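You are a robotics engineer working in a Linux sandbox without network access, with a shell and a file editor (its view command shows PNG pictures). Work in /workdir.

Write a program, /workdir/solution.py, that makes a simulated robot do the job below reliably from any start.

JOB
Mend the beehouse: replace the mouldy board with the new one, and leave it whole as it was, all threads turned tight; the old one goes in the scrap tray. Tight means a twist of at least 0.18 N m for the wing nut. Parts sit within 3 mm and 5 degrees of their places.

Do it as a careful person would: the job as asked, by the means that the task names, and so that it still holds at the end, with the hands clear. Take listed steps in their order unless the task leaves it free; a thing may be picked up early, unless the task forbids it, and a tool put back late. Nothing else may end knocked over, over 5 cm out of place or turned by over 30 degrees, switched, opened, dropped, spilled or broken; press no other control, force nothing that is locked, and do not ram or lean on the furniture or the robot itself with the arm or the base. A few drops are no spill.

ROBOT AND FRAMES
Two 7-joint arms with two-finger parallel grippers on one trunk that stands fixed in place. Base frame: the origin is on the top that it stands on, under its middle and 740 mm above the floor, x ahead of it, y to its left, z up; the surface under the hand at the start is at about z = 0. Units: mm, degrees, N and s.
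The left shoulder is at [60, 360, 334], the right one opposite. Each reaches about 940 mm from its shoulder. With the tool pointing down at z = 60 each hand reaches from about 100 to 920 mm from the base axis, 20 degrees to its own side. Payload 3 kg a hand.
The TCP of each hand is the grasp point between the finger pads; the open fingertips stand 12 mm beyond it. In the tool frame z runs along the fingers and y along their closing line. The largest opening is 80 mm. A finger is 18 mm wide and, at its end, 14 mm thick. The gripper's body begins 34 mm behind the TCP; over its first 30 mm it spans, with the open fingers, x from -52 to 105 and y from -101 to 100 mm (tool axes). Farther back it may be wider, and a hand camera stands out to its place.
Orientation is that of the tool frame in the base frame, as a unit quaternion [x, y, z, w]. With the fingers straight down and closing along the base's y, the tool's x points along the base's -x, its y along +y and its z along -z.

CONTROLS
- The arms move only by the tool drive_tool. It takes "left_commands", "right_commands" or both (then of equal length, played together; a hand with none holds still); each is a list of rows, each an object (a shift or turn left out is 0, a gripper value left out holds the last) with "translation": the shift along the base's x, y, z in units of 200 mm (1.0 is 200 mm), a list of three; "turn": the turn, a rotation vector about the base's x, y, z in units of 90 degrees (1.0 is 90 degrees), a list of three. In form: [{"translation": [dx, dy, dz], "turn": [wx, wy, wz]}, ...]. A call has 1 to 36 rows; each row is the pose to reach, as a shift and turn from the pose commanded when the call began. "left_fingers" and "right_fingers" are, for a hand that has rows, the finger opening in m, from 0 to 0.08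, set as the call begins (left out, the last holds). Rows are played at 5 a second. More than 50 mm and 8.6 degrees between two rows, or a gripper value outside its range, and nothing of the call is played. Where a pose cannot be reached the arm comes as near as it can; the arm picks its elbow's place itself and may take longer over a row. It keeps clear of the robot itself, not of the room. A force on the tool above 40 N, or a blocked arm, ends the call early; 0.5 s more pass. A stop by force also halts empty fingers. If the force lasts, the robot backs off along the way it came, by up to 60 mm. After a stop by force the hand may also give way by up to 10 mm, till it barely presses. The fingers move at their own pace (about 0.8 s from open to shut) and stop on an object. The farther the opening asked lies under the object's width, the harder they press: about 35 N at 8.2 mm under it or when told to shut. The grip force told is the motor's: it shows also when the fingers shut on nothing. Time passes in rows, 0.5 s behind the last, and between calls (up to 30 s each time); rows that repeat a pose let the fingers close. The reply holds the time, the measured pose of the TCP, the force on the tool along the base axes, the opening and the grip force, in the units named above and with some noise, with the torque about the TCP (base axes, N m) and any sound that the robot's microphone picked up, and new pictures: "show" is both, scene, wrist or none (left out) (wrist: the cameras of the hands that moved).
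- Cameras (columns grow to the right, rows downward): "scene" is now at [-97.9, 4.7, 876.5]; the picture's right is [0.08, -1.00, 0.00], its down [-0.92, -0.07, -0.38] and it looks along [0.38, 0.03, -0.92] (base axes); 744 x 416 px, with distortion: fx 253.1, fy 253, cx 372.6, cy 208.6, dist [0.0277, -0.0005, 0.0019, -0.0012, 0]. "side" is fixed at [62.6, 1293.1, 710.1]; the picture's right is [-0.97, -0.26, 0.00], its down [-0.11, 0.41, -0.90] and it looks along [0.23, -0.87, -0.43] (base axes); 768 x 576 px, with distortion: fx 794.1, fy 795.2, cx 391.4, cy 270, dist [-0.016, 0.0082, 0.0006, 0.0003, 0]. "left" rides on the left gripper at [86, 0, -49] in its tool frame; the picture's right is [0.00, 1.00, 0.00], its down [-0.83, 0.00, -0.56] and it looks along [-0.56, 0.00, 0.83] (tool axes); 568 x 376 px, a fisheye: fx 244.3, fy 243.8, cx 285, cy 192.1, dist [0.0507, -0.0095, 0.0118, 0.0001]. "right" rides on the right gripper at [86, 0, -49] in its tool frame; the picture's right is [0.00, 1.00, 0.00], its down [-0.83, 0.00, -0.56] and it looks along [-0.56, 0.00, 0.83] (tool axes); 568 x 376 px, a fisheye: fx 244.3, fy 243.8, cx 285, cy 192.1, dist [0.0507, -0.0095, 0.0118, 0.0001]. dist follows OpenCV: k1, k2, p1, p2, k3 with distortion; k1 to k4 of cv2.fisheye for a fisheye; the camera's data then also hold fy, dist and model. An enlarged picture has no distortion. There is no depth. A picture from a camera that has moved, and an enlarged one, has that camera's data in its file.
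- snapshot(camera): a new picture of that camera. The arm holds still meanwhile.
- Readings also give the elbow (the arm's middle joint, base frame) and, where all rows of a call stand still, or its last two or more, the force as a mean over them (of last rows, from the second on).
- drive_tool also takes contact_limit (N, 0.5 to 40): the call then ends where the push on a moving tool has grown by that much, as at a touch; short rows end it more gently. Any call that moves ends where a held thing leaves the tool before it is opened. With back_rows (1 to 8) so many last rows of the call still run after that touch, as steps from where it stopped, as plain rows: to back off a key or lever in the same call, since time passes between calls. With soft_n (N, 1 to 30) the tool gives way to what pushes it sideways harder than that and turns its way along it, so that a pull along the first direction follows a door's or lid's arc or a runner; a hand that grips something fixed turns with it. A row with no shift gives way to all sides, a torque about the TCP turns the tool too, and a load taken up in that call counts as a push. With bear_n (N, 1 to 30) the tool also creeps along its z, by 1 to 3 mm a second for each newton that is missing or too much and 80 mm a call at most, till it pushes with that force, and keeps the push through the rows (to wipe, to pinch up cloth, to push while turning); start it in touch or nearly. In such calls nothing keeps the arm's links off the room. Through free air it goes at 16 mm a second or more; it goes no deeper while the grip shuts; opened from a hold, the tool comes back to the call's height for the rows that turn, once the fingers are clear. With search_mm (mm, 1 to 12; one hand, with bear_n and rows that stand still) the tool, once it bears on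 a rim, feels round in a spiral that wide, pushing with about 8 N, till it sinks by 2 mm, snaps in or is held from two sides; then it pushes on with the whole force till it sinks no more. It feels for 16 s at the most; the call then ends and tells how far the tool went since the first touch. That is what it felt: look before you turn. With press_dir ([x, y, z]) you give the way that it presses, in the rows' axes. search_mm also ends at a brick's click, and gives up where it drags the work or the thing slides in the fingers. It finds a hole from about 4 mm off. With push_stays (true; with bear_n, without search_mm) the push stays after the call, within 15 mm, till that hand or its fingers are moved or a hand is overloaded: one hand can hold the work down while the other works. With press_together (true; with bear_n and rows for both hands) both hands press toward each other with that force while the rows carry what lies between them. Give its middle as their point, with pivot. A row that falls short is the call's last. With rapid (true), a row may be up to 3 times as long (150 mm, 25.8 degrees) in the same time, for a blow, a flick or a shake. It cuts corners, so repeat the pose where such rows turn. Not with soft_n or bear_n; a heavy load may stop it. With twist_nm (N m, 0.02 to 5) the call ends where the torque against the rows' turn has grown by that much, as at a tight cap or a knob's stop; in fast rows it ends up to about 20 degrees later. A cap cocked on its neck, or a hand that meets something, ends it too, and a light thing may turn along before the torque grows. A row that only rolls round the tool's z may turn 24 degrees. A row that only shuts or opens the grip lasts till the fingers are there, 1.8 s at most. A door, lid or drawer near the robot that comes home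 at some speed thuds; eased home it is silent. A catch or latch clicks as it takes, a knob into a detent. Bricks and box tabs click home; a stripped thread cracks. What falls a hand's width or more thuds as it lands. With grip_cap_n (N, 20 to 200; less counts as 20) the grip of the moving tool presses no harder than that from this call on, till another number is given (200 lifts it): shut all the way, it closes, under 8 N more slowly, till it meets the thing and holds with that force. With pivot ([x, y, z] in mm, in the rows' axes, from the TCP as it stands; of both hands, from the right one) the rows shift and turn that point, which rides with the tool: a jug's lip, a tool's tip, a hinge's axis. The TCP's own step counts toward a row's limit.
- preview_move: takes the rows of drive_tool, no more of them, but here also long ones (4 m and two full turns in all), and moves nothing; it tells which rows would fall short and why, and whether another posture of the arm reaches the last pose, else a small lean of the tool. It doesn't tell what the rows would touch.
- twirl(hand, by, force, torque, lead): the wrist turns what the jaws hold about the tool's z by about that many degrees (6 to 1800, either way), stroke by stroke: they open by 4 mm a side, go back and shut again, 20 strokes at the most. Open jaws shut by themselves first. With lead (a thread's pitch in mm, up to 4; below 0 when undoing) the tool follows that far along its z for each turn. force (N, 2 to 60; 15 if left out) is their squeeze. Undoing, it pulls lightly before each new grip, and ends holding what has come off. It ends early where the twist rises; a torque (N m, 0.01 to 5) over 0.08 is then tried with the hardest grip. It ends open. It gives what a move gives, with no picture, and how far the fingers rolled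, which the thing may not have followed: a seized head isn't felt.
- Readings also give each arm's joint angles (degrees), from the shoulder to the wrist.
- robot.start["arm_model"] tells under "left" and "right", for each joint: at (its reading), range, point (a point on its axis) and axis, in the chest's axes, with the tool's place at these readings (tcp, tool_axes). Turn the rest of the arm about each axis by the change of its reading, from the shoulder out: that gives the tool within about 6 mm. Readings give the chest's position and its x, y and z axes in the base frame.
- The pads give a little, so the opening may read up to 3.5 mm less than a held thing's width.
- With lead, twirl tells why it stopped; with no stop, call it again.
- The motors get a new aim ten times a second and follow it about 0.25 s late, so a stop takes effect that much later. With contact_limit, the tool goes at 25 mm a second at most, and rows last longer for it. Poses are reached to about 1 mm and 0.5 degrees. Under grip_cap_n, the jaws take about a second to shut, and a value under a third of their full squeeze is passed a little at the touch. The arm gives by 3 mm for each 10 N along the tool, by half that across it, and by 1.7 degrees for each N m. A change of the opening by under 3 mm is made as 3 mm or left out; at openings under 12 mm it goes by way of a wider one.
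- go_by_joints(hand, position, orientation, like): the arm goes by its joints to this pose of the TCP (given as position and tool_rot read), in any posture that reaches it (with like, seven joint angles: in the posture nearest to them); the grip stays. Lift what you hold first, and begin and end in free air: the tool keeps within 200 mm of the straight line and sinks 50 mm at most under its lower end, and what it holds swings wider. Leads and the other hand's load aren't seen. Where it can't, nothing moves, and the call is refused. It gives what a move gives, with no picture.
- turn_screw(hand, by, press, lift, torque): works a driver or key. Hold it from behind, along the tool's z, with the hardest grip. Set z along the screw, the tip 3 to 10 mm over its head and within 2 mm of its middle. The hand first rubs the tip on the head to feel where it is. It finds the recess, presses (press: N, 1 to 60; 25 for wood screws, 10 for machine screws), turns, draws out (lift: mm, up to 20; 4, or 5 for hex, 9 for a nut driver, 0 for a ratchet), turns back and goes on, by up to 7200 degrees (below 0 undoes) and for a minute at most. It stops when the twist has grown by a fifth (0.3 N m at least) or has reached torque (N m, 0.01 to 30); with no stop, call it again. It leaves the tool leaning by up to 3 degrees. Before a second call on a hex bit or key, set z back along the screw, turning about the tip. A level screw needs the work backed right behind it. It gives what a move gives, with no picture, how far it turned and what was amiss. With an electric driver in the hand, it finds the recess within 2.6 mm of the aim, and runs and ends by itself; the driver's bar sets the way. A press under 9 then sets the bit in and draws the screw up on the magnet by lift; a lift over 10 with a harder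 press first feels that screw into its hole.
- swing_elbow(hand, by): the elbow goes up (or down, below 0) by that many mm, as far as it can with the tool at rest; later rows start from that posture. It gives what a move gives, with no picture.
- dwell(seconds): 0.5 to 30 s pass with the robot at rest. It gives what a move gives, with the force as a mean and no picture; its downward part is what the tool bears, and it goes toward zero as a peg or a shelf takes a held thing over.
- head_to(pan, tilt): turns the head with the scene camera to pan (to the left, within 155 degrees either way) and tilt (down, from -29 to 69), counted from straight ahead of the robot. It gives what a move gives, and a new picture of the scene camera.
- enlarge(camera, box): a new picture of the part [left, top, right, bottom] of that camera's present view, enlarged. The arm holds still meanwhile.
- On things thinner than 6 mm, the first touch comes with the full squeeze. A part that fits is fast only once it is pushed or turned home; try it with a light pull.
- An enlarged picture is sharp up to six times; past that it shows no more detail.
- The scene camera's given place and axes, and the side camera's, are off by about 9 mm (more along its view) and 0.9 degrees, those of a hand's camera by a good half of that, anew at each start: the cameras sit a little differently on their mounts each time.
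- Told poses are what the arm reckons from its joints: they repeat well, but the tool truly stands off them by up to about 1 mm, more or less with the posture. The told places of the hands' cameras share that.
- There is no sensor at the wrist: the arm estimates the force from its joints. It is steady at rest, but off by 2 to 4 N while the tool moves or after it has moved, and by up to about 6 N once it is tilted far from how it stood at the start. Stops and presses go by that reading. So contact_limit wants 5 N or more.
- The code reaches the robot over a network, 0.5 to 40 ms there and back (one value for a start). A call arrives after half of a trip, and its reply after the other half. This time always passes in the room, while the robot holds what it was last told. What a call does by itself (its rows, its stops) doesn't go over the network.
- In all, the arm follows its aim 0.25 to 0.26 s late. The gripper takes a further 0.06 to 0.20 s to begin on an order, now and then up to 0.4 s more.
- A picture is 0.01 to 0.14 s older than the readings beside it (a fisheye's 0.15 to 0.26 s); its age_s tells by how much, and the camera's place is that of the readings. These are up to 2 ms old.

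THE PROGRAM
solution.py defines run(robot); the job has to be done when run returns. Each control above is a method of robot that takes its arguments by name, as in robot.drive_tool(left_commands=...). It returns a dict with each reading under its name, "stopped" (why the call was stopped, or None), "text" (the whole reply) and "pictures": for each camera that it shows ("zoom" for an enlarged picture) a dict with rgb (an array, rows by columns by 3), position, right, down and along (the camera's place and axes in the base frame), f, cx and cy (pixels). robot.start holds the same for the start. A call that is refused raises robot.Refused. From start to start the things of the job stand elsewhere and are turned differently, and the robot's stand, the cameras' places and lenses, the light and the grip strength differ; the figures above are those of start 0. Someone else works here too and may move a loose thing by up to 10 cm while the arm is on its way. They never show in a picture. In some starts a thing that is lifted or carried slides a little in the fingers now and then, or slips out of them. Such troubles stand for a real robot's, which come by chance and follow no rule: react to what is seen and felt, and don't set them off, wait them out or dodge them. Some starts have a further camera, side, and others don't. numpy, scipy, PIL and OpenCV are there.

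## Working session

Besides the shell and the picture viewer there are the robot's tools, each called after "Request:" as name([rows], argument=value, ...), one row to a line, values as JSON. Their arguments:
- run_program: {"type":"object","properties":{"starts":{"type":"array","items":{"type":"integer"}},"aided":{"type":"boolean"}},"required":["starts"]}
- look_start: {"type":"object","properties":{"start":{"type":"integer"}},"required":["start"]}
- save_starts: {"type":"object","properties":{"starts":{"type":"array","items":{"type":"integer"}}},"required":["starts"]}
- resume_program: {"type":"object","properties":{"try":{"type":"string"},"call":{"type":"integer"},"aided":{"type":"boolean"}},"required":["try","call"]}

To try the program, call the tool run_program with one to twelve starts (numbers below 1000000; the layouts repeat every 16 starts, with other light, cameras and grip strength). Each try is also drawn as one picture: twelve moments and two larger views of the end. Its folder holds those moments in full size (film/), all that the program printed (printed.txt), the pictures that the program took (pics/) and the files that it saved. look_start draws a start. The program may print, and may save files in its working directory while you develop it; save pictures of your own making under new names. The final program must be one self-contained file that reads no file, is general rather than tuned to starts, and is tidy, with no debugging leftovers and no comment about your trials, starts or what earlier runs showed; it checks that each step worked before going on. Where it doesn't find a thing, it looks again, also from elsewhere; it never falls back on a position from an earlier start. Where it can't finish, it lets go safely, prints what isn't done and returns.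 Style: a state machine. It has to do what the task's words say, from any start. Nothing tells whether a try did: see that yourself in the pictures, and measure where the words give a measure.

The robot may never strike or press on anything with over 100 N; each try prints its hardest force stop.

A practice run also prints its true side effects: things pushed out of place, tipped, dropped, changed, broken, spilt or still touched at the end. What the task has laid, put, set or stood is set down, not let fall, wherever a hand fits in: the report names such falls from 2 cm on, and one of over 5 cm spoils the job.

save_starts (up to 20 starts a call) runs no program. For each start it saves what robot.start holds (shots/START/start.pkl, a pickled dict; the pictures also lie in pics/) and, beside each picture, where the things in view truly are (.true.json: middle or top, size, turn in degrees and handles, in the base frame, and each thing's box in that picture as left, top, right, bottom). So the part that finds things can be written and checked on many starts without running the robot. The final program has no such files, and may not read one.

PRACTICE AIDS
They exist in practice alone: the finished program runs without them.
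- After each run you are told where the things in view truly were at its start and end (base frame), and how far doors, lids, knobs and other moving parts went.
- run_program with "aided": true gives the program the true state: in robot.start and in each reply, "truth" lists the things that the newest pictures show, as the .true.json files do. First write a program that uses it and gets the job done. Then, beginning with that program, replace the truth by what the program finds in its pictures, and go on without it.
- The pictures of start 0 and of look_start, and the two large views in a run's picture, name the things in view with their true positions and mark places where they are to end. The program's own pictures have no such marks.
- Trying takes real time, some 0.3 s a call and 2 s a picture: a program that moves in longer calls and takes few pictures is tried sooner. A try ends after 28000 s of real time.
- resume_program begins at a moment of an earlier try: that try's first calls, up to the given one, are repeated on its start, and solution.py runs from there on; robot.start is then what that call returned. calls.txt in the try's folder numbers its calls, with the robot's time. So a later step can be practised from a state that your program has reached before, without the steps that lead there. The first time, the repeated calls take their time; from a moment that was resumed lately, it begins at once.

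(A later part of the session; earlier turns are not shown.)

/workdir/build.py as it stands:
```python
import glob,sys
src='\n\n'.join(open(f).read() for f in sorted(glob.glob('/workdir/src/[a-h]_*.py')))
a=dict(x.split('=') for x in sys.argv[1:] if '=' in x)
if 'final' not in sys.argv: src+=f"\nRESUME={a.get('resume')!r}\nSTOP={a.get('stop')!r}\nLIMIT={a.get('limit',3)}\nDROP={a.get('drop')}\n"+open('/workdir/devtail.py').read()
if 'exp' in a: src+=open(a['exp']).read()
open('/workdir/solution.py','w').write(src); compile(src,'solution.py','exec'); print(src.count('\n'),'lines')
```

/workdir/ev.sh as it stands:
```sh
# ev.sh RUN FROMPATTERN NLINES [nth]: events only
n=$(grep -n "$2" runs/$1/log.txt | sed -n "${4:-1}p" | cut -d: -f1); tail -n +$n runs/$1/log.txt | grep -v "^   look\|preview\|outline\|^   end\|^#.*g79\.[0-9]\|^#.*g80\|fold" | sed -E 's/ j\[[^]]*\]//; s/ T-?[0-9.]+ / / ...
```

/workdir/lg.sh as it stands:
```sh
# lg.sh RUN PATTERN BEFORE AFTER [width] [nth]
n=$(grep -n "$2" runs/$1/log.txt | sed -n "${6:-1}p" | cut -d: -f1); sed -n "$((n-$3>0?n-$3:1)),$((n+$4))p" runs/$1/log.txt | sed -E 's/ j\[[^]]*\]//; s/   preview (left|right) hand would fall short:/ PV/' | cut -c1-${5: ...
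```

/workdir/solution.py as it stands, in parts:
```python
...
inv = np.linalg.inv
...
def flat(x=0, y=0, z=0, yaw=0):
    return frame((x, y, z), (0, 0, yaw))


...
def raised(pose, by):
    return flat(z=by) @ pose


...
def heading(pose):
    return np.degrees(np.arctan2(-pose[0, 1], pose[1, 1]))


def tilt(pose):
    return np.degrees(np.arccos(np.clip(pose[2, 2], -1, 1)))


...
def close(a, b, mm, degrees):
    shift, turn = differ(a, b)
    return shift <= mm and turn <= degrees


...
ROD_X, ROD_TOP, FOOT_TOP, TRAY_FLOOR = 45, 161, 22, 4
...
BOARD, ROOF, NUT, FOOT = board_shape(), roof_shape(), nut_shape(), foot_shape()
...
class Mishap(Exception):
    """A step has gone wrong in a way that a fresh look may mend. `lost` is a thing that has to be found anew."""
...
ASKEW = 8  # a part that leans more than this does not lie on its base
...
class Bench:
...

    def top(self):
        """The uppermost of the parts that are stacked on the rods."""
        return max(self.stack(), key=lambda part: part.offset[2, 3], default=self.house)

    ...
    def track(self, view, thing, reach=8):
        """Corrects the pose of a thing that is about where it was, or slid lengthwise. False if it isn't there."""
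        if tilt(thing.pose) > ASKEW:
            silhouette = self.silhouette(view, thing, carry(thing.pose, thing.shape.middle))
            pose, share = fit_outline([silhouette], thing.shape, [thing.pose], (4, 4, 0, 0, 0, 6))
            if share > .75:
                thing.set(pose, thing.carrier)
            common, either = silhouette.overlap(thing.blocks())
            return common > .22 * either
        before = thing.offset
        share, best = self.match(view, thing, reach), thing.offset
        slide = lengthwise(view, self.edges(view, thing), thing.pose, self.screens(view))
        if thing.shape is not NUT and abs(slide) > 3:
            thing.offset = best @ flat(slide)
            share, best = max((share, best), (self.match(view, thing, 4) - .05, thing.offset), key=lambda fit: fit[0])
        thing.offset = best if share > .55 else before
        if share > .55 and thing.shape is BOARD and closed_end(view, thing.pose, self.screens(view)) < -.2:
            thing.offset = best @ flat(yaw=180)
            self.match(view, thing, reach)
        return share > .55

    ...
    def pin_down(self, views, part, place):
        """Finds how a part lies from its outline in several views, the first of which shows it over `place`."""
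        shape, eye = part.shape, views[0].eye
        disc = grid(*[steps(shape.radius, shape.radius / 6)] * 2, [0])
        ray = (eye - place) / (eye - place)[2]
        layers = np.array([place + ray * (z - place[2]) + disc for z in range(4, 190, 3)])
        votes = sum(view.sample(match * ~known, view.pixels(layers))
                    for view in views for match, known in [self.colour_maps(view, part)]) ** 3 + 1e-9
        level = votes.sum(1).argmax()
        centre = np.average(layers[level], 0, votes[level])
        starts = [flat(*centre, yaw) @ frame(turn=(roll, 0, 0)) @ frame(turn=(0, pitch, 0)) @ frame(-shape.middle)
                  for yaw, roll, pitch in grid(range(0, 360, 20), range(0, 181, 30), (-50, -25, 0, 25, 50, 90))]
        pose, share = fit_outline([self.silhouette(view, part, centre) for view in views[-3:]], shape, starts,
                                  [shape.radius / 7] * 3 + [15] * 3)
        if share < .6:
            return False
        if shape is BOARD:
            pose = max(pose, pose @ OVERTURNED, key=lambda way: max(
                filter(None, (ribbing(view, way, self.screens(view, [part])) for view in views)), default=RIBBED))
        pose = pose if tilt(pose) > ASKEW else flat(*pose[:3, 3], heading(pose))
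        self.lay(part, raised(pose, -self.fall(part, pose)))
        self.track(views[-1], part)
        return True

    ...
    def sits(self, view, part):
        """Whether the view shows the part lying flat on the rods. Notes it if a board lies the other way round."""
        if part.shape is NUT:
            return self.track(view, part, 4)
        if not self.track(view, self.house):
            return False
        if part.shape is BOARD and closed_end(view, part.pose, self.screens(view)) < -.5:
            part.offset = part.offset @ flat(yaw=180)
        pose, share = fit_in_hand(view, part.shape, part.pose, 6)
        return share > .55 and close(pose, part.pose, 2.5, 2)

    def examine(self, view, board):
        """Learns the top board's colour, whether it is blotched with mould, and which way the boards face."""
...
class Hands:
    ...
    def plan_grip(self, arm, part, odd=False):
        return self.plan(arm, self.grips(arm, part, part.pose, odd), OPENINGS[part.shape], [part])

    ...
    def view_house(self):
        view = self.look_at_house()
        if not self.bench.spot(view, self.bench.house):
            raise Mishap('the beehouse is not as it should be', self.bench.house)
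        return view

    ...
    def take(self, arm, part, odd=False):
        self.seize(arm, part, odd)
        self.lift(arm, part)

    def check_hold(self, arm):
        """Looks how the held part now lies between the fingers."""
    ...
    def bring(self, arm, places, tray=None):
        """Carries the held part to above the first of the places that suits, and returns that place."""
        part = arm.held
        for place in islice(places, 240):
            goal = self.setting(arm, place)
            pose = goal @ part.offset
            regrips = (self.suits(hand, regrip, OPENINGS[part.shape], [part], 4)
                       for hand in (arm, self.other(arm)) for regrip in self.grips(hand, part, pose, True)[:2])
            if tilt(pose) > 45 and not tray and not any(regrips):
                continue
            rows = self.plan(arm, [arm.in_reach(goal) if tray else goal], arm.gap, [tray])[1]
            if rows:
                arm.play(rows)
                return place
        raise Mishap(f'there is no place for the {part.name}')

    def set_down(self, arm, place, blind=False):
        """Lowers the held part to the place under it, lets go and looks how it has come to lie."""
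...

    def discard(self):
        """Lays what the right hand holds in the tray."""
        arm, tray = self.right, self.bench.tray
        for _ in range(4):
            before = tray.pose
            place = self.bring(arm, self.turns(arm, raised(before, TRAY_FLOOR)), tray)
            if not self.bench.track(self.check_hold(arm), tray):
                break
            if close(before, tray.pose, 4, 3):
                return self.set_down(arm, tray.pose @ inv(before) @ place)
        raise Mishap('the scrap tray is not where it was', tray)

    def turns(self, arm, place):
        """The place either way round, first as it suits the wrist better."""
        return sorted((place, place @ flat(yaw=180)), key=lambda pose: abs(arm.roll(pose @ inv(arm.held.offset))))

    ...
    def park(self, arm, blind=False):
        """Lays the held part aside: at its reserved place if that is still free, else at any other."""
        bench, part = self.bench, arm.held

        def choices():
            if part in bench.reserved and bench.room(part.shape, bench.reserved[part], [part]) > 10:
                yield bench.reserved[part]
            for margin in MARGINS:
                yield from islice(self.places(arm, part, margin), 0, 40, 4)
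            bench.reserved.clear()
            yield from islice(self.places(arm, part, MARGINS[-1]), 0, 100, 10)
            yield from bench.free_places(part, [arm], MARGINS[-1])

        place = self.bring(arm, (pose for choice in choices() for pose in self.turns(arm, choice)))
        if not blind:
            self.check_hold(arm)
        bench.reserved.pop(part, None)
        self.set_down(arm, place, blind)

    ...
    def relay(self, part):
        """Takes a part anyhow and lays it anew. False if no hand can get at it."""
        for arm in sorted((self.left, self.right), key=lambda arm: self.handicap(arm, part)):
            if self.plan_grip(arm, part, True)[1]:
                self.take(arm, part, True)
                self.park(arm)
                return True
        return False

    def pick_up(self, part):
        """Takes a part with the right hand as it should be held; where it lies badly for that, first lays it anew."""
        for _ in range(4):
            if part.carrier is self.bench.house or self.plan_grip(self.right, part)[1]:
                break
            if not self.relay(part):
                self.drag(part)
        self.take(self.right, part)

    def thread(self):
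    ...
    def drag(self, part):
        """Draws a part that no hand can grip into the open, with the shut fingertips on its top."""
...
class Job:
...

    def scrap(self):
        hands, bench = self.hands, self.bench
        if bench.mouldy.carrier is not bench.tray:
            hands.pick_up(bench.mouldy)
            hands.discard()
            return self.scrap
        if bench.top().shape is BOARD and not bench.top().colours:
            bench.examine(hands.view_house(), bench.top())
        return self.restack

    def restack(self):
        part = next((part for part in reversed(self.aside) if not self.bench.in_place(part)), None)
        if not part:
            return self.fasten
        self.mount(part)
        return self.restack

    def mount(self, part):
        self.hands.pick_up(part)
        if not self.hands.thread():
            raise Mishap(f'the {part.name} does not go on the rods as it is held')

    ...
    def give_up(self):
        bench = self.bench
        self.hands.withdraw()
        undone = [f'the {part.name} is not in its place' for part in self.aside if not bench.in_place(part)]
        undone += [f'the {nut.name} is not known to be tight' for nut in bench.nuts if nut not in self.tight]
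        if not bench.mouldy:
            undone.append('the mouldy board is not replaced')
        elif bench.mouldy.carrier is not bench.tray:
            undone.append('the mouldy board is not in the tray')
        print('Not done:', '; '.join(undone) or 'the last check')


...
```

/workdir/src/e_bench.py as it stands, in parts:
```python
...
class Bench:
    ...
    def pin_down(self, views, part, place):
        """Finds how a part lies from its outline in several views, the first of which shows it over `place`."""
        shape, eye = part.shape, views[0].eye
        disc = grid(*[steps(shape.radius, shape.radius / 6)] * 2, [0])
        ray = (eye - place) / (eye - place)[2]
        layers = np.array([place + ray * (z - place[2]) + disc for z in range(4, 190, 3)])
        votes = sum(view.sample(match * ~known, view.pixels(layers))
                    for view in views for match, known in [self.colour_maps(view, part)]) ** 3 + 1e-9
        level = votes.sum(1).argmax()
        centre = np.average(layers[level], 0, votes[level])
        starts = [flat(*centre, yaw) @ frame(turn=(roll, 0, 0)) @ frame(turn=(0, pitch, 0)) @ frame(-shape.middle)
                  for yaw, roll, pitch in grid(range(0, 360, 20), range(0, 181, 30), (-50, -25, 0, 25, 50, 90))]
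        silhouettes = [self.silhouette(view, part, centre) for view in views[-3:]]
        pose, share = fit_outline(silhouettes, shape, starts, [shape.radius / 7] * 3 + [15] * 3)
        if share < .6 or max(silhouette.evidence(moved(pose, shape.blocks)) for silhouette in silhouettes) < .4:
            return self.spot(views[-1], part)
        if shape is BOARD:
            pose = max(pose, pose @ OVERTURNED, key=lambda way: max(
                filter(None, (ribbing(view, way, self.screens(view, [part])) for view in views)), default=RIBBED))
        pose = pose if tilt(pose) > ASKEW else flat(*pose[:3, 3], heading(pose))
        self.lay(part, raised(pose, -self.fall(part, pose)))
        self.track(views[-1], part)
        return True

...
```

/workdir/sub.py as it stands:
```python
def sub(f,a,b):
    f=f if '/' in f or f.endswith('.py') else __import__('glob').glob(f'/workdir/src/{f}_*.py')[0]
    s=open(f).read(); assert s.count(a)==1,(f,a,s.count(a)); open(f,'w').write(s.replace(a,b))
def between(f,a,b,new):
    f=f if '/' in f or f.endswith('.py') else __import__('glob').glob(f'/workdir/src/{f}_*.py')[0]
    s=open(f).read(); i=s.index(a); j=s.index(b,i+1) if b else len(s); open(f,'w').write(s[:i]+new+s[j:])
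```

```bash
cd /workdir && cat > e.py <<'EOF'
from sub import *
sub('e','for silhouette in silhouettes) < .4:','for silhouette in silhouettes) < .35:')
sub('e','''        pose = pose if tilt(pose) > ASKEW else flat(*pose[:3, 3], heading(pose))
''','''        propped = shape is not NUT and pose[2, 3] > 6
        pose = pose if tilt(pose) > (3 if propped else ASKEW) else flat(*pose[:3, 3], heading(pose))
''')
sub('e','''        if tilt(thing.pose) > ASKEW:
            silhouette =''','''        if tilt(thing.pose) > 1:
            silhouette =''')
sub('e','close(pose, part.pose, 2.5, 2)','close(pose, part.pose, 3.5, 2)')
sub('f','''        """Carries the held part to above the first of the places that suits, and returns that place."""''',
'''        """Carries the held part to above the first of the places that suits, and returns that place; or None."""''')
sub('f','''            if tilt(pose) > 45 and not tray and not any(regrips):
''','''            if tilt(pose) > 45 and (tray or not any(regrips)):
''')
sub('f','''                return place
        raise Mishap(f'there is no place for the {part.name}')
''','''                return place
''')
between('f','    def discard(self):','    def turns(','''    def discard(self, arm):
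        """Lays the held part in the tray. False if the hand cannot bring it there as it is held."""
        tray = self.bench.tray
        for _ in range(4):
            before = tray.pose
            place = self.bring(arm, self.turns(arm, raised(before, TRAY_FLOOR)), tray)
            if place is None:
                return False
            if not self.bench.track(self.check_hold(arm), tray):
                break
            if close(before, tray.pose, 4, 3):
                self.set_down(arm, tray.pose @ inv(before) @ place)
                return True
        raise Mishap('the scrap tray is not where it was', tray)

''')
sub('f','''        if not blind:
            self.check_hold(arm)
        bench.reserved.pop''','''        if place is None:
            raise Mishap(f'there is no place for the {part.name}')
        if not blind:
            self.check_hold(arm)
        bench.reserved.pop''')
sub('f','''        """Takes a part anyhow and lays it anew. False if no hand can get at it."""''',
'''        """Takes a part anyhow and lays it anew, the mouldy board in the tray. False if no hand can get at it."""''')
sub('f','''                self.take(arm, part, True)
                self.park(arm)
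                return True
''','''                self.take(arm, part, True)
                if not (part is self.bench.mouldy and self.discard(arm)):
                    self.park(arm)
                return True
''')
sub('f','''    def pick_up(self, part):
        """Takes a part with the right hand as it should be held; where it lies badly for that, first lays it anew."""
        for _ in range(4):
            if part.carrier is self.bench.house or self.plan_grip(self.right, part)[1]:
                break
            if not self.relay(part):
                self.drag(part)
        self.take(self.right, part)
''','''    def ready(self, part):
        """Lays a part anew until the right hand can take it as it should be held, or it is scrapped."""
        for _ in range(4):
            if part.carrier is self.bench.house or self.bench.is_scrapped(part) or self.plan_grip(self.right, part)[1]:
                return
            if not self.relay(part):
                self.drag(part)
''')
sub('e','''    def top(self):
''','''    def is_scrapped(self, part):
        return part is self.mouldy and part.carrier is self.tray

    def top(self):
''')
between('h','    def scrap(self):','    def restack(','''    def scrap(self):
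        hands, bench, board = self.hands, self.bench, self.bench.mouldy
        hands.ready(board)
        if not bench.is_scrapped(board):
            hands.take(hands.right, board)
            if not hands.discard(hands.right):
                raise Mishap('the right hand cannot get at the scrap tray', bench.tray)
            return self.scrap
        if bench.top().shape is BOARD and not bench.top().colours:
            bench.examine(hands.view_house(), bench.top())
        return self.restack

''')
sub('h','''        self.hands.pick_up(part)
''','''        self.hands.ready(part)
        self.hands.take(self.hands.right, part)
''')
sub('h','''            if bench.mouldy.carrier is not bench.tray:
                return self.scrap''','''            if not bench.is_scrapped(bench.mouldy):
                return self.scrap''')
sub('h','''        elif bench.mouldy.carrier is not bench.tray:''','''        elif not bench.is_scrapped(bench.mouldy):''')
EOF
python e.py && grep -n "pick_up\|discard" src/*.py devtail.py; python build.py final && awk 'length>120' solution.py; python -m pyflakes solution.py 2>&1 | head
```

```text
src/f_hands.py:375:    def discard(self, arm):
src/f_hands.py:451:                if not (part is self.bench.mouldy and self.discard(arm)):
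src/h_job.py:89:            if not hands.discard(hands.right):
1897 lines
python3.13: No module named pyflakes
```

```bash
cd /workdir && python build.py limit=14 && tail -n +1895 solution.py | head -12
```

```text
2040 lines

def run(robot):
    Job(robot).run()

RESUME=None
STOP=None
LIMIT=14
DROP=None


# ================================================================ development harness (not part of the final program)
import pickle, traceback, time as _time, sys as _sys, types as _types
```

Request:
run_program(starts=[68,69,70,71,72,73,74,75,76,77,78,79], aided=false)

```text
start 68: the program ran to its end; ended at 969 s after 634 calls; force stops 0; side effects: none; picture: runs/037_start68/film.png
truly, at the start (base frame, mm): blue nest board middle [285.0, 120.0, 30.0], turned -90.0 degrees; white nest board middle [285.0, 120.0, 46.0], turned -90.0 degrees; red nest board middle [285.0, 120.0, 62.0], turned -90.0 degrees; new board middle [218.0, 496.0, 8.0], turned -48.0 degrees; green nest board middle [285.0, 120.0, 94.0], turned -90.0 degrees; orange nest board middle [285.0, 120.0, 110.0], turned -90.0 degrees; nest roof middle [285.0, 120.0, 133.0], turned -90.0 degrees; wing nut middle [240.0, 120.0, 158.0], turned -90.0 degrees; wing nut middle [330.0, 120.0, 158.0], turned -90.0 degrees; mouldy board middle [285.0, 120.0, 78.0], turned -90.0 degrees; scrap tray top [211.0, -167.0, 4.0], turned -107.0 degrees; leaflet middle [572.0, 89.0, 133.0], turned -79.0 degrees
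truly, at the end (base frame, mm): blue nest board middle [285.0, 119.0, 30.0], turned -90.0 degrees; white nest board middle [285.0, 119.0, 45.0], turned -90.0 degrees; red nest board middle [285.0, 119.0, 61.0], turned -90.0 degrees; new board middle [285.0, 119.0, 77.0], turned -90.0 degrees; green nest board middle [285.0, 120.0, 93.0], turned -89.0 degrees; orange nest board middle [285.0, 120.0, 109.0], turned -90.0 degrees; nest roof middle [285.0, 120.0, 132.0], turned -90.0 degrees; wing nut middle [240.0, 119.0, 157.0], turned 32.0 degrees; wing nut middle [330.0, 120.0, 157.0], turned -85.0 degrees; mouldy board middle [210.0, -164.0, 12.0], turned 73.0 degrees; scrap tray top [213.0, -161.0, 4.0], turned -107.0 degrees
Mishap: the right hand was stopped in row 8 (right hand): the held thing left the tool; the commanded pose is now the measured one
The near wing nut bears 0.61 N m.
The far wing nut bears 0.41 N m.
Done.

start 69: the program ran to its end; ended at 1031 s after 690 calls; force stops 0; side effects: none; picture: runs/037_start69/film.png
truly, at the start (base frame, mm): blue nest board middle [285.0, 170.0, 30.0], turned -90.0 degrees; white nest board middle [285.0, 170.0, 46.0], turned -90.0 degrees; red nest board middle [285.0, 170.0, 62.0], turned -90.0 degrees; new board middle [354.0, 325.0, 8.0], turned 56.0 degrees; green nest board middle [285.0, 170.0, 94.0], turned -90.0 degrees; orange nest board middle [285.0, 170.0, 110.0], turned -90.0 degrees; nest roof middle [285.0, 170.0, 133.0], turned -90.0 degrees; wing nut middle [240.0, 170.0, 158.0], turned -90.0 degrees; wing nut middle [330.0, 170.0, 158.0], turned -90.0 degrees; mouldy board middle [285.0, 170.0, 78.0], turned -90.0 degrees; scrap tray top [257.0, -72.0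, 4.0], turned -75.0 degrees; leaflet middle [570.0, 48.0, 133.0], turned -84.0 degrees
truly, at the end (base frame, mm): blue nest board middle [287.0, 170.0, 30.0], turned -90.0 degrees; white nest board middle [287.0, 170.0, 45.0], turned -90.0 degrees; red nest board middle [287.0, 170.0, 61.0], turned -90.0 degrees; new board middle [286.0, 170.0, 77.0], turned -90.0 degrees; green nest board middle [287.0, 170.0, 93.0], turned -90.0 degrees; orange nest board middle [287.0, 170.0, 109.0], turned -90.0 degrees; nest roof middle [287.0, 170.0, 132.0], turned -90.0 degrees; wing nut middle [242.0, 171.0, 157.0], turned 25.0 degrees; wing nut middle [332.0, 170.0, 157.0], turned -85.0 degrees; mouldy board middle [258.0, -72.0, 12.0], turned -74.0 degrees; scrap tray top [257.0, -72.0, 4.0], turned -75.0 degrees
Mishap: the right hand was stopped in row 29 (right hand): the held thing left the tool; the commanded pose is now the measured one
The near wing nut bears 0.51 N m.
The far wing nut bears 0.63 N m.
Done.

start 70: the program ran to its end; ended at 939 s after 622 calls; force stops 0; side effects: none; picture: runs/037_start70/film.png
truly, at the start (base frame, mm): blue nest board middle [285.0, 120.0, 30.0], turned -90.0 degrees; white nest board middle [285.0, 120.0, 46.0], turned -90.0 degrees; red nest board middle [285.0, 120.0, 62.0], turned -90.0 degrees; new board middle [298.0, 359.0, 8.0], turned 52.0 degrees; green nest board middle [285.0, 120.0, 94.0], turned -90.0 degrees; orange nest board middle [285.0, 120.0, 110.0], turned -90.0 degrees; nest roof middle [285.0, 120.0, 133.0], turned -90.0 degrees; wing nut middle [240.0, 120.0, 158.0], turned -90.0 degrees; wing nut middle [330.0, 120.0, 158.0], turned -90.0 degrees; mouldy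 board middle [285.0, 120.0, 78.0], turned -90.0 degrees; scrap tray top [329.0, -289.0, 4.0], turned -81.0 degrees; leaflet middle [504.0, 89.0, 133.0], turned -89.0 degrees; slate foot middle [285.0, 120.0, 81.0], turned -90.0 degrees
truly, at the end (base frame, mm): blue nest board middle [284.0, 120.0, 30.0], turned -90.0 degrees; white nest board middle [284.0, 120.0, 45.0], turned -90.0 degrees; red nest board middle [284.0, 120.0, 61.0], turned -90.0 degrees; new board middle [284.0, 120.0, 77.0], turned -90.0 degrees; green nest board middle [284.0, 120.0, 93.0], turned -90.0 degrees; orange nest board middle [284.0, 120.0, 109.0], turned -90.0 degrees; nest roof middle [285.0, 120.0, 132.0], turned -90.0 degrees; wing nut middle [239.0, 120.0, 157.0], turned 26.0 degrees; wing nut middle [329.0, 120.0, 157.0], turned -52.0 degrees; mouldy board middle [331.0, -288.0, 12.0], turned -81.0 degrees; scrap tray top [329.0, -289.0, 4.0], turned -81.0 degrees
The near wing nut bears 0.53 N m.
The far wing nut bears 0.60 N m.
Done.

start 71: the program ran to its end; ended at 1003 s after 662 calls; force stops 0; side effects: none; picture: runs/037_start71/film.png
truly, at the start (base frame, mm): blue nest board middle [285.0, 170.0, 30.0], turned -90.0 degrees; white nest board middle [285.0, 170.0, 46.0], turned -90.0 degrees; red nest board middle [285.0, 170.0, 62.0], turned -90.0 degrees; new board middle [271.0, 435.0, 8.0], turned 126.0 degrees; green nest board middle [285.0, 170.0, 94.0], turned -90.0 degrees; orange nest board middle [285.0, 170.0, 110.0], turned -90.0 degrees; nest roof middle [285.0, 170.0, 133.0], turned -90.0 degrees; wing nut middle [240.0, 170.0, 158.0], turned -90.0 degrees; wing nut middle [330.0, 170.0, 158.0], turned -90.0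 degrees; mouldy board middle [285.0, 170.0, 78.0], turned -90.0 degrees; scrap tray top [318.0, -216.0, 4.0], turned -74.0 degrees; leaflet middle [577.0, 78.0, 133.0], turned -85.0 degrees; slate foot middle [285.0, 170.0, 81.0], turned -90.0 degrees
truly, at the end (base frame, mm): blue nest board middle [285.0, 169.0, 30.0], turned -91.0 degrees; white nest board middle [285.0, 169.0, 45.0], turned -91.0 degrees; red nest board middle [285.0, 169.0, 61.0], turned -91.0 degrees; new board middle [286.0, 169.0, 77.0], turned -90.0 degrees; green nest board middle [285.0, 169.0, 93.0], turned -90.0 degrees; orange nest board middle [285.0, 169.0, 109.0], turned -90.0 degrees; nest roof middle [285.0, 169.0, 132.0], turned -90.0 degrees; wing nut middle [240.0, 170.0, 157.0], turned 34.0 degrees; wing nut middle [330.0, 169.0, 157.0], turned -77.0 degrees; mouldy board middle [320.0, -215.0, 12.0], turned -73.0 degrees; scrap tray top [318.0, -216.0, 4.0], turned -74.0 degrees
Mishap: the beehouse is not where it was
The near wing nut bears 0.57 N m.
The far wing nut bears 0.69 N m.
Done.

start 72: the program ran to its end; ended at 934 s after 616 calls; force stops 0; side effects: none; picture: runs/037_start72/film.png
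truly, at the start (base frame, mm): blue nest board middle [235.0, 170.0, 30.0], turned -90.0 degrees; white nest board middle [235.0, 170.0, 46.0], turned -90.0 degrees; red nest board middle [235.0, 170.0, 62.0], turned -90.0 degrees; new board middle [409.0, 387.0, 8.0], turned 143.0 degrees; green nest board middle [235.0, 170.0, 94.0], turned -90.0 degrees; orange nest board middle [235.0, 170.0, 110.0], turned -90.0 degrees; nest roof middle [235.0, 170.0, 133.0], turned -90.0 degrees; wing nut middle [190.0, 170.0, 158.0], turned -90.0 degrees; wing nut middle [280.0, 170.0, 158.0], turned -90.0 degrees; mouldy board middle [235.0, 170.0, 78.0], turned -90.0 degrees; scrap tray top [229.0, -183.0, 4.0], turned -113.0 degrees; leaflet middle [555.0, 70.0, 133.0], turned -84.0 degrees
truly, at the end (base frame, mm): blue nest board middle [234.0, 169.0, 30.0], turned -91.0 degrees; white nest board middle [234.0, 168.0, 45.0], turned -90.0 degrees; red nest board middle [234.0, 168.0, 61.0], turned -90.0 degrees; new board middle [234.0, 169.0, 77.0], turned -90.0 degrees; green nest board middle [234.0, 169.0, 93.0], turned -90.0 degrees; orange nest board middle [235.0, 169.0, 109.0], turned -90.0 degrees; nest roof middle [235.0, 169.0, 132.0], turned -90.0 degrees; wing nut middle [189.0, 169.0, 157.0], turned 21.0 degrees; wing nut middle [279.0, 168.0, 157.0], turned -61.0 degrees; mouldy board middle [230.0, -184.0, 12.0], turned 67.0 degrees; scrap tray top [229.0, -183.0, 4.0], turned -113.0 degrees
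The near wing nut bears 0.57 N m.
The far wing nut bears 0.63 N m.
Done.

start 73: the program ran to its end; ended at 1072 s after 747 calls; force stops 0; side effects: none; picture: runs/037_start73/film.png
truly, at the start (base frame, mm): blue nest board middle [235.0, 70.0, 30.0], turned -90.0 degrees; white nest board middle [235.0, 70.0, 46.0], turned -90.0 degrees; red nest board middle [235.0, 70.0, 62.0], turned -90.0 degrees; new board middle [104.0, 195.0, 8.0], turned 92.0 degrees; green nest board middle [235.0, 70.0, 94.0], turned -90.0 degrees; orange nest board middle [235.0, 70.0, 110.0], turned -90.0 degrees; nest roof middle [235.0, 70.0, 133.0], turned -90.0 degrees; wing nut middle [190.0, 70.0, 158.0], turned -90.0 degrees; wing nut middle [280.0, 70.0, 158.0], turned -90.0 degrees; mouldy board middle [235.0, 70.0, 78.0], turned -90.0 degrees; scrap tray top [383.0, -301.0, 4.0], turned -52.0 degrees; leaflet middle [528.0, 94.0, 133.0], turned -74.0 degrees
truly, at the end (base frame, mm): blue nest board middle [235.0, 70.0, 30.0], turned -90.0 degrees; white nest board middle [235.0, 70.0, 45.0], turned -90.0 degrees; red nest board middle [235.0, 70.0, 61.0], turned -90.0 degrees; new board middle [236.0, 70.0, 77.0], turned -90.0 degrees; green nest board middle [235.0, 70.0, 93.0], turned -90.0 degrees; orange nest board middle [235.0, 69.0, 109.0], turned -90.0 degrees; nest roof middle [235.0, 69.0, 132.0], turned -90.0 degrees; wing nut middle [190.0, 70.0, 157.0], turned 25.0 degrees; wing nut middle [280.0, 69.0, 157.0], turned -72.0 degrees; mouldy board middle [385.0, -301.0, 12.0], turned -52.0 degrees; scrap tray top [383.0, -301.0, 4.0], turned -52.0 degrees
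Mishap: the right hand was stopped in row 4 (right hand): the held thing left the tool; the commanded pose is now the measured one
Mishap: the board 5 does not go on the rods as it is held
The near wing nut bears 0.70 N m.
The far wing nut bears 0.59 N m.
Done.

start 74: the program ran to its end; ended at 944 s after 625 calls; force stops 0; side effects: none; picture: runs/037_start74/film.png
truly, at the start (base frame, mm): blue nest board middle [285.0, 120.0, 30.0], turned -90.0 degrees; white nest board middle [285.0, 120.0, 46.0], turned -90.0 degrees; red nest board middle [285.0, 120.0, 62.0], turned -90.0 degrees; new board middle [228.0, 275.0, 8.0], turned 131.0 degrees; green nest board middle [285.0, 120.0, 94.0], turned -90.0 degrees; orange nest board middle [285.0, 120.0, 110.0], turned -90.0 degrees; nest roof middle [285.0, 120.0, 133.0], turned -90.0 degrees; wing nut middle [240.0, 120.0, 158.0], turned -90.0 degrees; wing nut middle [330.0, 120.0, 158.0], turned -90.0 degrees; mouldy board middle [285.0, 120.0, 78.0], turned -90.0 degrees; scrap tray top [334.0, -250.0, 4.0], turned -119.0 degrees; leaflet middle [611.0, 217.0, 133.0], turned -102.0 degrees
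truly, at the end (base frame, mm): blue nest board middle [285.0, 120.0, 30.0], turned -90.0 degrees; white nest board middle [285.0, 120.0, 45.0], turned -90.0 degrees; red nest board middle [285.0, 120.0, 61.0], turned -90.0 degrees; new board middle [286.0, 120.0, 77.0], turned -90.0 degrees; green nest board middle [286.0, 120.0, 93.0], turned -90.0 degrees; orange nest board middle [286.0, 120.0, 109.0], turned -90.0 degrees; nest roof middle [285.0, 120.0, 132.0], turned -90.0 degrees; wing nut middle [240.0, 120.0, 157.0], turned 22.0 degrees; wing nut middle [330.0, 120.0, 157.0], turned -67.0 degrees; mouldy board middle [334.0, -249.0, 12.0], turned 62.0 degrees; scrap tray top [334.0, -250.0, 4.0], turned -119.0 degrees
The near wing nut bears 0.61 N m.
The far wing nut bears 0.67 N m.
Done.

start 75: the program ran to its end; ended at 1001 s after 642 calls; force stops 0; side effects: none; picture: runs/037_start75/film.png
truly, at the start (base frame, mm): blue nest board middle [285.0, 220.0, 30.0], turned -90.0 degrees; white nest board middle [285.0, 220.0, 46.0], turned -90.0 degrees; red nest board middle [285.0, 220.0, 62.0], turned -90.0 degrees; new board middle [357.0, 373.0, 8.0], turned -75.0 degrees; green nest board middle [285.0, 220.0, 94.0], turned -90.0 degrees; orange nest board middle [285.0, 220.0, 110.0], turned -90.0 degrees; nest roof middle [285.0, 220.0, 133.0], turned -90.0 degrees; wing nut middle [240.0, 220.0, 158.0], turned -90.0 degrees; wing nut middle [330.0, 220.0, 158.0], turned -90.0 degrees; mouldy board middle [285.0, 220.0, 78.0], turned -90.0 degrees; scrap tray top [309.0, -180.0, 4.0], turned -67.0 degrees; leaflet middle [596.0, 206.0, 133.0], turned -94.0 degrees; slate foot middle [285.0, 220.0, 81.0],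 turned -90.0 degrees
truly, at the end (base frame, mm): blue nest board middle [285.0, 217.0, 30.0], turned -90.0 degrees; white nest board middle [286.0, 217.0, 45.0], turned -90.0 degrees; red nest board middle [286.0, 217.0, 61.0], turned -90.0 degrees; new board middle [285.0, 217.0, 77.0], turned -90.0 degrees; green nest board middle [285.0, 217.0, 93.0], turned -90.0 degrees; orange nest board middle [286.0, 217.0, 109.0], turned -90.0 degrees; nest roof middle [285.0, 217.0, 132.0], turned -90.0 degrees; wing nut middle [240.0, 218.0, 157.0], turned 18.0 degrees; wing nut middle [330.0, 217.0, 157.0], turned -77.0 degrees; mouldy board middle [310.0, -179.0, 12.0], turned -67.0 degrees; scrap tray top [309.0, -180.0, 4.0], turned -67.0 degrees
The near wing nut bears 0.35 N m.
The far wing nut bears 0.62 N m.
Done.

start 76: the program ran to its end; ended at 1015 s after 658 calls; force stops 0; side effects: none; picture: runs/037_start76/film.png
truly, at the start (base frame, mm): blue nest board middle [285.0, 220.0, 30.0], turned -90.0 degrees; white nest board middle [285.0, 220.0, 46.0], turned -90.0 degrees; red nest board middle [285.0, 220.0, 62.0], turned -90.0 degrees; new board middle [267.0, 589.0, 8.0], turned -16.0 degrees; green nest board middle [285.0, 220.0, 94.0], turned -90.0 degrees; orange nest board middle [285.0, 220.0, 110.0], turned -90.0 degrees; nest roof middle [285.0, 220.0, 133.0], turned -90.0 degrees; wing nut middle [240.0, 220.0, 158.0], turned -90.0 degrees; wing nut middle [330.0, 220.0, 158.0], turned -90.0 degrees; mouldy board middle [285.0, 220.0, 78.0], turned -90.0 degrees; scrap tray top [198.0, -141.0, 4.0], turned -80.0 degrees; leaflet middle [585.0, 155.0, 133.0], turned -74.0 degrees
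truly, at the end (base frame, mm): blue nest board middle [285.0, 219.0, 30.0], turned -90.0 degrees; white nest board middle [285.0, 219.0, 45.0], turned -90.0 degrees; red nest board middle [285.0, 219.0, 61.0], turned -90.0 degrees; new board middle [286.0, 220.0, 77.0], turned -90.0 degrees; green nest board middle [286.0, 220.0, 93.0], turned -90.0 degrees; orange nest board middle [286.0, 220.0, 109.0], turned -90.0 degrees; nest roof middle [286.0, 220.0, 132.0], turned -90.0 degrees; wing nut middle [240.0, 219.0, 157.0], turned 14.0 degrees; wing nut middle [330.0, 219.0, 157.0], turned -70.0 degrees; mouldy board middle [195.0, -141.0, 12.0], turned 100.0 degrees; scrap tray top [198.0, -141.0, 4.0], turned -80.0 degrees
Mishap: the right hand was stopped in row 8 (right hand): the held thing left the tool; the commanded pose is now the measured one
Mishap: the right hand was stopped in row 5 (right hand): the held thing left the tool; the commanded pose is now the measured one
The near wing nut bears 0.51 N m.
The far wing nut bears 0.49 N m.
Done.

start 77: the program ran to its end; ended at 988 s after 655 calls; force stops 0; side effects: none; picture: runs/037_start77/film.png
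truly, at the start (base frame, mm): blue nest board middle [235.0, 120.0, 30.0], turned -90.0 degrees; white nest board middle [235.0, 120.0, 46.0], turned -90.0 degrees; red nest board middle [235.0, 120.0, 62.0], turned -90.0 degrees; new board middle [331.0, 385.0, 8.0], turned -166.0 degrees; green nest board middle [235.0, 120.0, 94.0], turned -90.0 degrees; orange nest board middle [235.0, 120.0, 110.0], turned -90.0 degrees; nest roof middle [235.0, 120.0, 133.0], turned -90.0 degrees; wing nut middle [190.0, 120.0, 158.0], turned -90.0 degrees; wing nut middle [280.0, 120.0, 158.0], turned -90.0 degrees; mouldy board middle [235.0, 120.0, 78.0], turned -90.0 degrees; scrap tray top [339.0, -151.0, 4.0], turned -99.0 degrees; leaflet middle [589.0, 198.0, 133.0], turned -92.0 degrees; scrap tray middle [339.0, -151.0, 14.0], turned -99.0 degrees
truly, at the end (base frame, mm): blue nest board middle [235.0, 119.0, 30.0], turned -90.0 degrees; white nest board middle [235.0, 119.0, 45.0], turned -90.0 degrees; red nest board middle [235.0, 119.0, 61.0], turned -90.0 degrees; new board middle [236.0, 120.0, 77.0], turned -90.0 degrees; green nest board middle [236.0, 120.0, 93.0], turned -90.0 degrees; orange nest board middle [236.0, 120.0, 109.0], turned -90.0 degrees; nest roof middle [235.0, 120.0, 132.0], turned -90.0 degrees; wing nut middle [190.0, 119.0, 157.0], turned -154.0 degrees; wing nut middle [280.0, 119.0, 157.0], turned -69.0 degrees; mouldy board middle [337.0, -151.0, 12.0], turned 81.0 degrees; scrap tray top [339.0, -151.0, 4.0], turned -99.0 degrees
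Mishap: the new board does not go on the rods as it is held
Mishap: the board 5 does not go on the rods as it is held
The near wing nut bears 0.57 N m.
The far wing nut bears 0.56 N m.
Done.

start 78: the program ran to its end; ended at 979 s after 630 calls; force stops 0; side effects: none; picture: runs/037_start78/film.png
truly, at the start (base frame, mm): blue nest board middle [285.0, 220.0, 30.0], turned -90.0 degrees; white nest board middle [285.0, 220.0, 46.0], turned -90.0 degrees; red nest board middle [285.0, 220.0, 62.0], turned -90.0 degrees; new board middle [289.0, 402.0, 8.0], turned -61.0 degrees; green nest board middle [285.0, 220.0, 94.0], turned -90.0 degrees; orange nest board middle [285.0, 220.0, 110.0], turned -90.0 degrees; nest roof middle [285.0, 220.0, 133.0], turned -90.0 degrees; wing nut middle [240.0, 220.0, 158.0], turned -90.0 degrees; wing nut middle [330.0, 220.0, 158.0], turned -90.0 degrees; mouldy board middle [285.0, 220.0, 78.0], turned -90.0 degrees; scrap tray top [230.0, -160.0, 4.0], turned -105.0 degrees; leaflet middle [549.0, 165.0, 133.0], turned -85.0 degrees; slate foot middle [285.0, 220.0, 81.0], turned -90.0 degrees; scrap tray middle [230.0, -160.0, 14.0], turned -105.0 degrees
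truly, at the end (base frame, mm): blue nest board middle [286.0, 220.0, 30.0], turned -91.0 degrees; white nest board middle [286.0, 220.0, 45.0], turned -91.0 degrees; red nest board middle [286.0, 220.0, 61.0], turned -91.0 degrees; new board middle [286.0, 221.0, 77.0], turned -90.0 degrees; green nest board middle [287.0, 220.0, 93.0], turned -90.0 degrees; orange nest board middle [287.0, 220.0, 109.0], turned -90.0 degrees; nest roof middle [287.0, 220.0, 132.0], turned -90.0 degrees; wing nut middle [241.0, 221.0, 157.0], turned 15.0 degrees; wing nut middle [331.0, 220.0, 157.0], turned -77.0 degrees; mouldy board middle [229.0, -160.0, 12.0], turned 75.0 degrees; scrap tray top [230.0, -160.0, 4.0], turned -105.0 degrees
The near wing nut bears 0.68 N m.
The far wing nut bears 0.75 N m.
Done.

start 79: the program ran to its end; ended at 972 s after 631 calls; force stops 0; side effects: none; picture: runs/037_start79/film.png
truly, at the start (base frame, mm): blue nest board middle [285.0, 120.0, 30.0], turned -90.0 degrees; white nest board middle [285.0, 120.0, 46.0], turned -90.0 degrees; red nest board middle [285.0, 120.0, 62.0], turned -90.0 degrees; new board middle [299.0, 446.0, 8.0], turned 1.0 degrees; green nest board middle [285.0, 120.0, 94.0], turned -90.0 degrees; orange nest board middle [285.0, 120.0, 110.0], turned -90.0 degrees; nest roof middle [285.0, 120.0, 133.0], turned -90.0 degrees; wing nut middle [240.0, 120.0, 158.0], turned -90.0 degrees; wing nut middle [330.0, 120.0, 158.0], turned -90.0 degrees; mouldy board middle [285.0, 120.0, 78.0], turned -90.0 degrees; scrap tray top [437.0, -149.0, 4.0], turned -104.0 degrees; leaflet middle [571.0, 181.0, 133.0], turned -101.0 degrees; scrap tray middle [437.0, -149.0, 14.0],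 turned -104.0 degrees
truly, at the end (base frame, mm): blue nest board middle [284.0, 120.0, 30.0], turned -91.0 degrees; white nest board middle [284.0, 120.0, 45.0], turned -91.0 degrees; red nest board middle [284.0, 121.0, 61.0], turned -91.0 degrees; new board middle [285.0, 121.0, 77.0], turned -90.0 degrees; green nest board middle [284.0, 120.0, 93.0], turned -90.0 degrees; orange nest board middle [285.0, 121.0, 109.0], turned -90.0 degrees; nest roof middle [284.0, 120.0, 132.0], turned -90.0 degrees; wing nut middle [239.0, 121.0, 157.0], turned 16.0 degrees; wing nut middle [329.0, 120.0, 157.0], turned -74.0 degrees; mouldy board middle [437.0, -148.0, 12.0], turned -104.0 degrees; scrap tray top [437.0, -149.0, 4.0], turned -104.0 degrees
The near wing nut bears 0.56 N m.
The far wing nut bears 0.64 N m.
Done.
```

```bash
cd /workdir; grep -n "track beehouse" runs/037_start75/log.txt | head -4 | cut -c1-100; W=130 ./ev.sh 037_start75 "== square" 60; echo; echo ---- 71; ./lg.sh 037_start71 "PRINT Mishap" 14 14 140
```

```text
12:   track beehouse True 0.89 [284.3 218.8 0.0 0.1] 
23:   track beehouse True 0.84 [285.0 219.5 0.0 0.1] 
175:   track beehouse True 0.98 [285.0 219.0 0.0 0.2] 
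198:   track beehouse True 0.91 [284.7 219.1 0.0 0.3] 
== square at call 601
> view_house
 track beehouse True 0.97 [286.1 216.4 0.0 -2.7] 
> seize right roof
#606 952.0 r n6 [285.8 215.6 195.2] -3 F[-1 -1 -1] g60.1 
 track beehouse True 0.99 [287.2 216.6 0.0 -2.4] 
#608 953.4 r n2 [287.3 216.6 172.4] -2 F[1 2 0] g60.1 
#609 955.8 r n9 [287.5 216.9 150.3] -2 F[-0 1 2] g60.1 
#610 957.1 r n2 [287.4 216.7 150.3] -2 F[-1 0 1] g23.5 
#611 959.6 r n10 [286.4 218.8 150.2] 0 F[-2 -5 -2] g23.5 
#612 962.8 r n7 [286.0 219.6 210.3] 0 F[-1 1 -2] g59.6 
> view_house
 track beehouse True 0.94 [286.2 218.3 0.0 -0.0] 
> seize right roof
#618 966.9 r n6 [285.5 219.0 194.7] 0 F[-0 1 0] g59.6 
 track beehouse True 1.02 [286.4 218.4 0.0 0.0] 
#620 968.5 r n2 [286.5 217.9 173.1] 0 F[-0 -0 1] g59.6 
#621 970.8 r n9 [286.8 218.3 150.5] 0 F[-0 0 0] g59.6 
#622 972.3 r n2 [286.8 218.6 150.5] -0 F[0 1 -0] g23.5 
#623 974.7 r n9 [286.1 218.1 150.4] -0 F[1 -7 -0] g23.5 
#624 977.4 r n7 [286.2 219.3 210.0] -0 F[-0 0 -1] g59.4 
> view_house
 track beehouse True 0.95 [285.4 217.7 0.0 0.0] 
> seize right roof
#630 981.8 r n6 [285.3 218.0 194.9] -0 F[-1 1 0] g59.4 
 track beehouse True 1.04 [285.7 217.3 0.0 0.0] 
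#632 983.4 r n2 [285.5 217.6 172.4] -0 F[-0 -1 1] g59.4 
#633 985.7 r n9 [285.6 217.5 150.4] -0 F[-1 1 1] g59.4 
#634 987.3 r n2 [285.6 217.8 150.4] -0 F[-0 2 0] g23.5 
#635 989.6 r n9 [285.4 217.3 150.5] -0 F[-3 -6 -0] g23.5 
#636 992.8 r n7 [285.1 219.4 210.2] -0 F[-1 0 -1] g59.4 
== inspect at call 637
> find board 4
 track board 4 True 0.93 [311.3 -180.0 4.0 23.4] 
PRINT Done.

---- 71
#261 503.6 r n2 [391.1 -5.0 54.6] 75 F[-1 -1 1] T0.13 g60.5  
#262 505.9 r n9 [391.2 -4.3 32.1] 75 F[-1 -1 2] T0.11 g60.5  
#263 507.5 r n2 [391.3 -4.8 32.1] 75 F[-1 -2 2] T0.01 g23.4  
#264 509.6 r n8 [390.9 -4.7 76.3] 75 F[-0 0 -1] T-0.05 g23.4  
   look 56 #265
   fit [-0.1  0.1  0.3] [ 0.2 -0.  -0. ] 0.87
   hold roof [ 0.1  0.1 31.7] 
> thread
#267 514.8 r n17 [285.4 86.8 213.1] 0 F[-1 -0 -0] T0.10 g23.4  
   look 57 #268
   fit [0. 0. 0.] [ 0.1  0.  -0. ] 0.87
   hold roof [ 0.   0.1 31.6] 
   track beehouse False 0.00 [285.5 167.3 0.0 0.5] 
   seek [276.0 193.0 102.0 -0.0] 0.13
PRINT Mishap: the beehouse is not where it was
== recover at call 268
> clear right
#270 518.5 r n5 [285.8 86.9 230.5] 0 F[-1 -1 -2] T-0.11 g23.4  
   look 58 #271
   fit [ 0. -0. -0.] [-0.  0. -0.] 0.89
   hold roof [ 0.   0.1 31.7] 
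> bring right 
#273 522.7 r n9 [330.1 10.2 76.0] 15 F[-2 -2 1] T-0.01 g23.4  
   look 59 #274
   fit [-0.  0.  0.] [-0. -0.  0.] 0.88
   hold roof [ 0.1  0.1 31.6] 
> set_down right  
#275 527.2 r n16 [330.1 10.7 31.9] 15 F[-1 -2 1] T0.08 g23.4 row 15 (right changed by as much as was asked; the 
   lower 0.3
```

```bash
cd /workdir && grep -n "track scrap\|PRINT" runs/037_start68/log.txt | cut -c1-120; W=130 ./ev.sh 037_start68 "== scrap" 60
```

```text
16:   track scrap tray True 0.93 [215.2 -166.4 0.0 -16.9] 
269:PRINT Mishap: the right hand was stopped in row 8 (right hand): the held thing left the tool; the commanded pose is 
296:   track scrap tray True 0.77 [210.2 -165.5 0.0 -16.6] 
302:   track scrap tray True 0.91 [209.5 -167.2 0.0 -16.7] 
644:PRINT The near wing nut bears 0.61 N m.
890:PRINT The far wing nut bears 0.41 N m.
918:PRINT Done.
== scrap at call 181
> seize right board 4 
#183 365.0 r n12 [271.9 118.5 128.6] 0 F[0 1 0] g69.0 
 track beehouse True 0.78 [285.4 118.4 0.0 0.4] 
#185 367.1 r n2 [272.8 118.1 106.5] 0 F[1 0 1] g69.0 
#186 369.4 r n9 [272.9 117.7 83.9] 0 F[1 0 0] g69.0 
#187 371.0 r n2 [273.0 117.7 84.0] 0 F[1 0 1] g57.4 
#188 373.2 r n17 [273.3 117.9 137.7] 0 F[0 0 -1] g0.0 row 8 LEFT; 
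PRINT Mishap: the right hand was stopped in row 8 LEFT; the commanded pose is now the measured one
== recover at call 188
> clear right
#190 377.1 r n13 [273.8 117.6 230.3] 0 F[1 2 -1] g0.0 
> trace board 4
 track beehouse True 0.75 [284.4 117.9 0.0 0.1] 
 fit [-0.4 -0.3 1.1] [-0.1 0.1 -0.1] 0.79
== scrap at call 193
> seize right board 4 
#195 382.7 r n12 [271.5 117.8 129.3] 0 F[0 0 -0] g69.0 
 track beehouse True 0.70 [284.6 117.8 0.0 -0.1] 
#197 384.4 r n2 [272.3 117.6 106.1] -0 F[-1 1 2] g69.0 
#198 386.7 r n9 [271.8 117.6 83.4] -0 F[0 1 0] g69.0 
#199 388.3 r n2 [271.7 117.8 83.4] -0 F[0 2 0] g57.4 
#200 392.3 r n17 [272.3 118.0 196.9] -0 F[1 1 -0] g57.4 
 fit [ 0.2 -0.4 1.2] [-0. -0.1 0.3] 0.81
 hold board 4 [-12.9 -0.4 12.8] 
> bring right scrap tray
#203 399.9 r n28 [227.1 -170.8 61.6] 163 F[1 -0 -0] g57.4 
 fit [0.1 0. 0.1] [-0.1 -0.1 0.1] 0.88
 hold board 4 [-12.9 -0.3 12.7] 
 track scrap tray True 0.77 [210.2 -165.5 0.0 -16.6] 
> bring right scrap tray
#206 402.1 r n3 [222.8 -169.2 62.6] 164 F[2 -0 1] g57.4 
 fit [ 0. -0. 0.] [-0. -0. -0.] 0.89
 hold board 4 [-13. -0.4 12.7] 
 track scrap tray True 0.91 [209.5 -167.2 0.0 -16.7] 
> set_down right 
#208 405.7 r n16 [222.1 -171.1 21.7] 163 F[2 2 -1] g57.4 row 12 (right touch
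#209 406.7 r n7 [222.3 -170.8 21.0] 163 F[0 2 0] g57.4 row 2 (right touch
 lower 4.3
#210 408.9 r n6 [221.7 -171.1 66.0] 164 F[-1 1 1] g69.4 
 track board 4 True 0.75 [210.6 -163.4 4.0 163.6] 
== scrap at call 211
> view_house
 track beehouse True 0.80 [285.0 118.1 0.0 0.5] 
 examine board 3 False [[0.82, 0.01, 0.0]]
== restack at call 214
> seize right new board 
#217 421.4 r n18 [305.2 -44.9 58.9] 120 F[1 1 3] g69.0 
 track new board True 1.06 [300.0 -34.6 0.0 -59.6] 
#219 424.1 r n2 [306.7 -45.9 36.2] 121 F[-0 2 1] g69.0 
#220 426.4 r n9 [307.2 -44.9 14.0] 121 F[-1 0 1] g69.0 
#221 428.4 r n2 [306.7 -45.1 14.0] 121 F[-1 0 2] g57.4 
#222 430.6 r n8 [306.8 -45.8 58.7] 121 F[0 2 -0] g57.4 
 fit [-0.2 0.3 0.8] [-0.1 0.1 0.1] 0.87
 hold new board [-12.9 -0.3 13.2] 
> thread
#225 435.2 r n15 [298.2 37.8 194.3] -180 F[-1 2 -0] g57.4 
 fit [-0.1 -0. -0. ] [-0.1 0. 0. ] 0.85
 hold new board [-13. -0.3 13.2] 
 track beehouse True 0.80 [284.6 118.7 0.0 0.2] 
```

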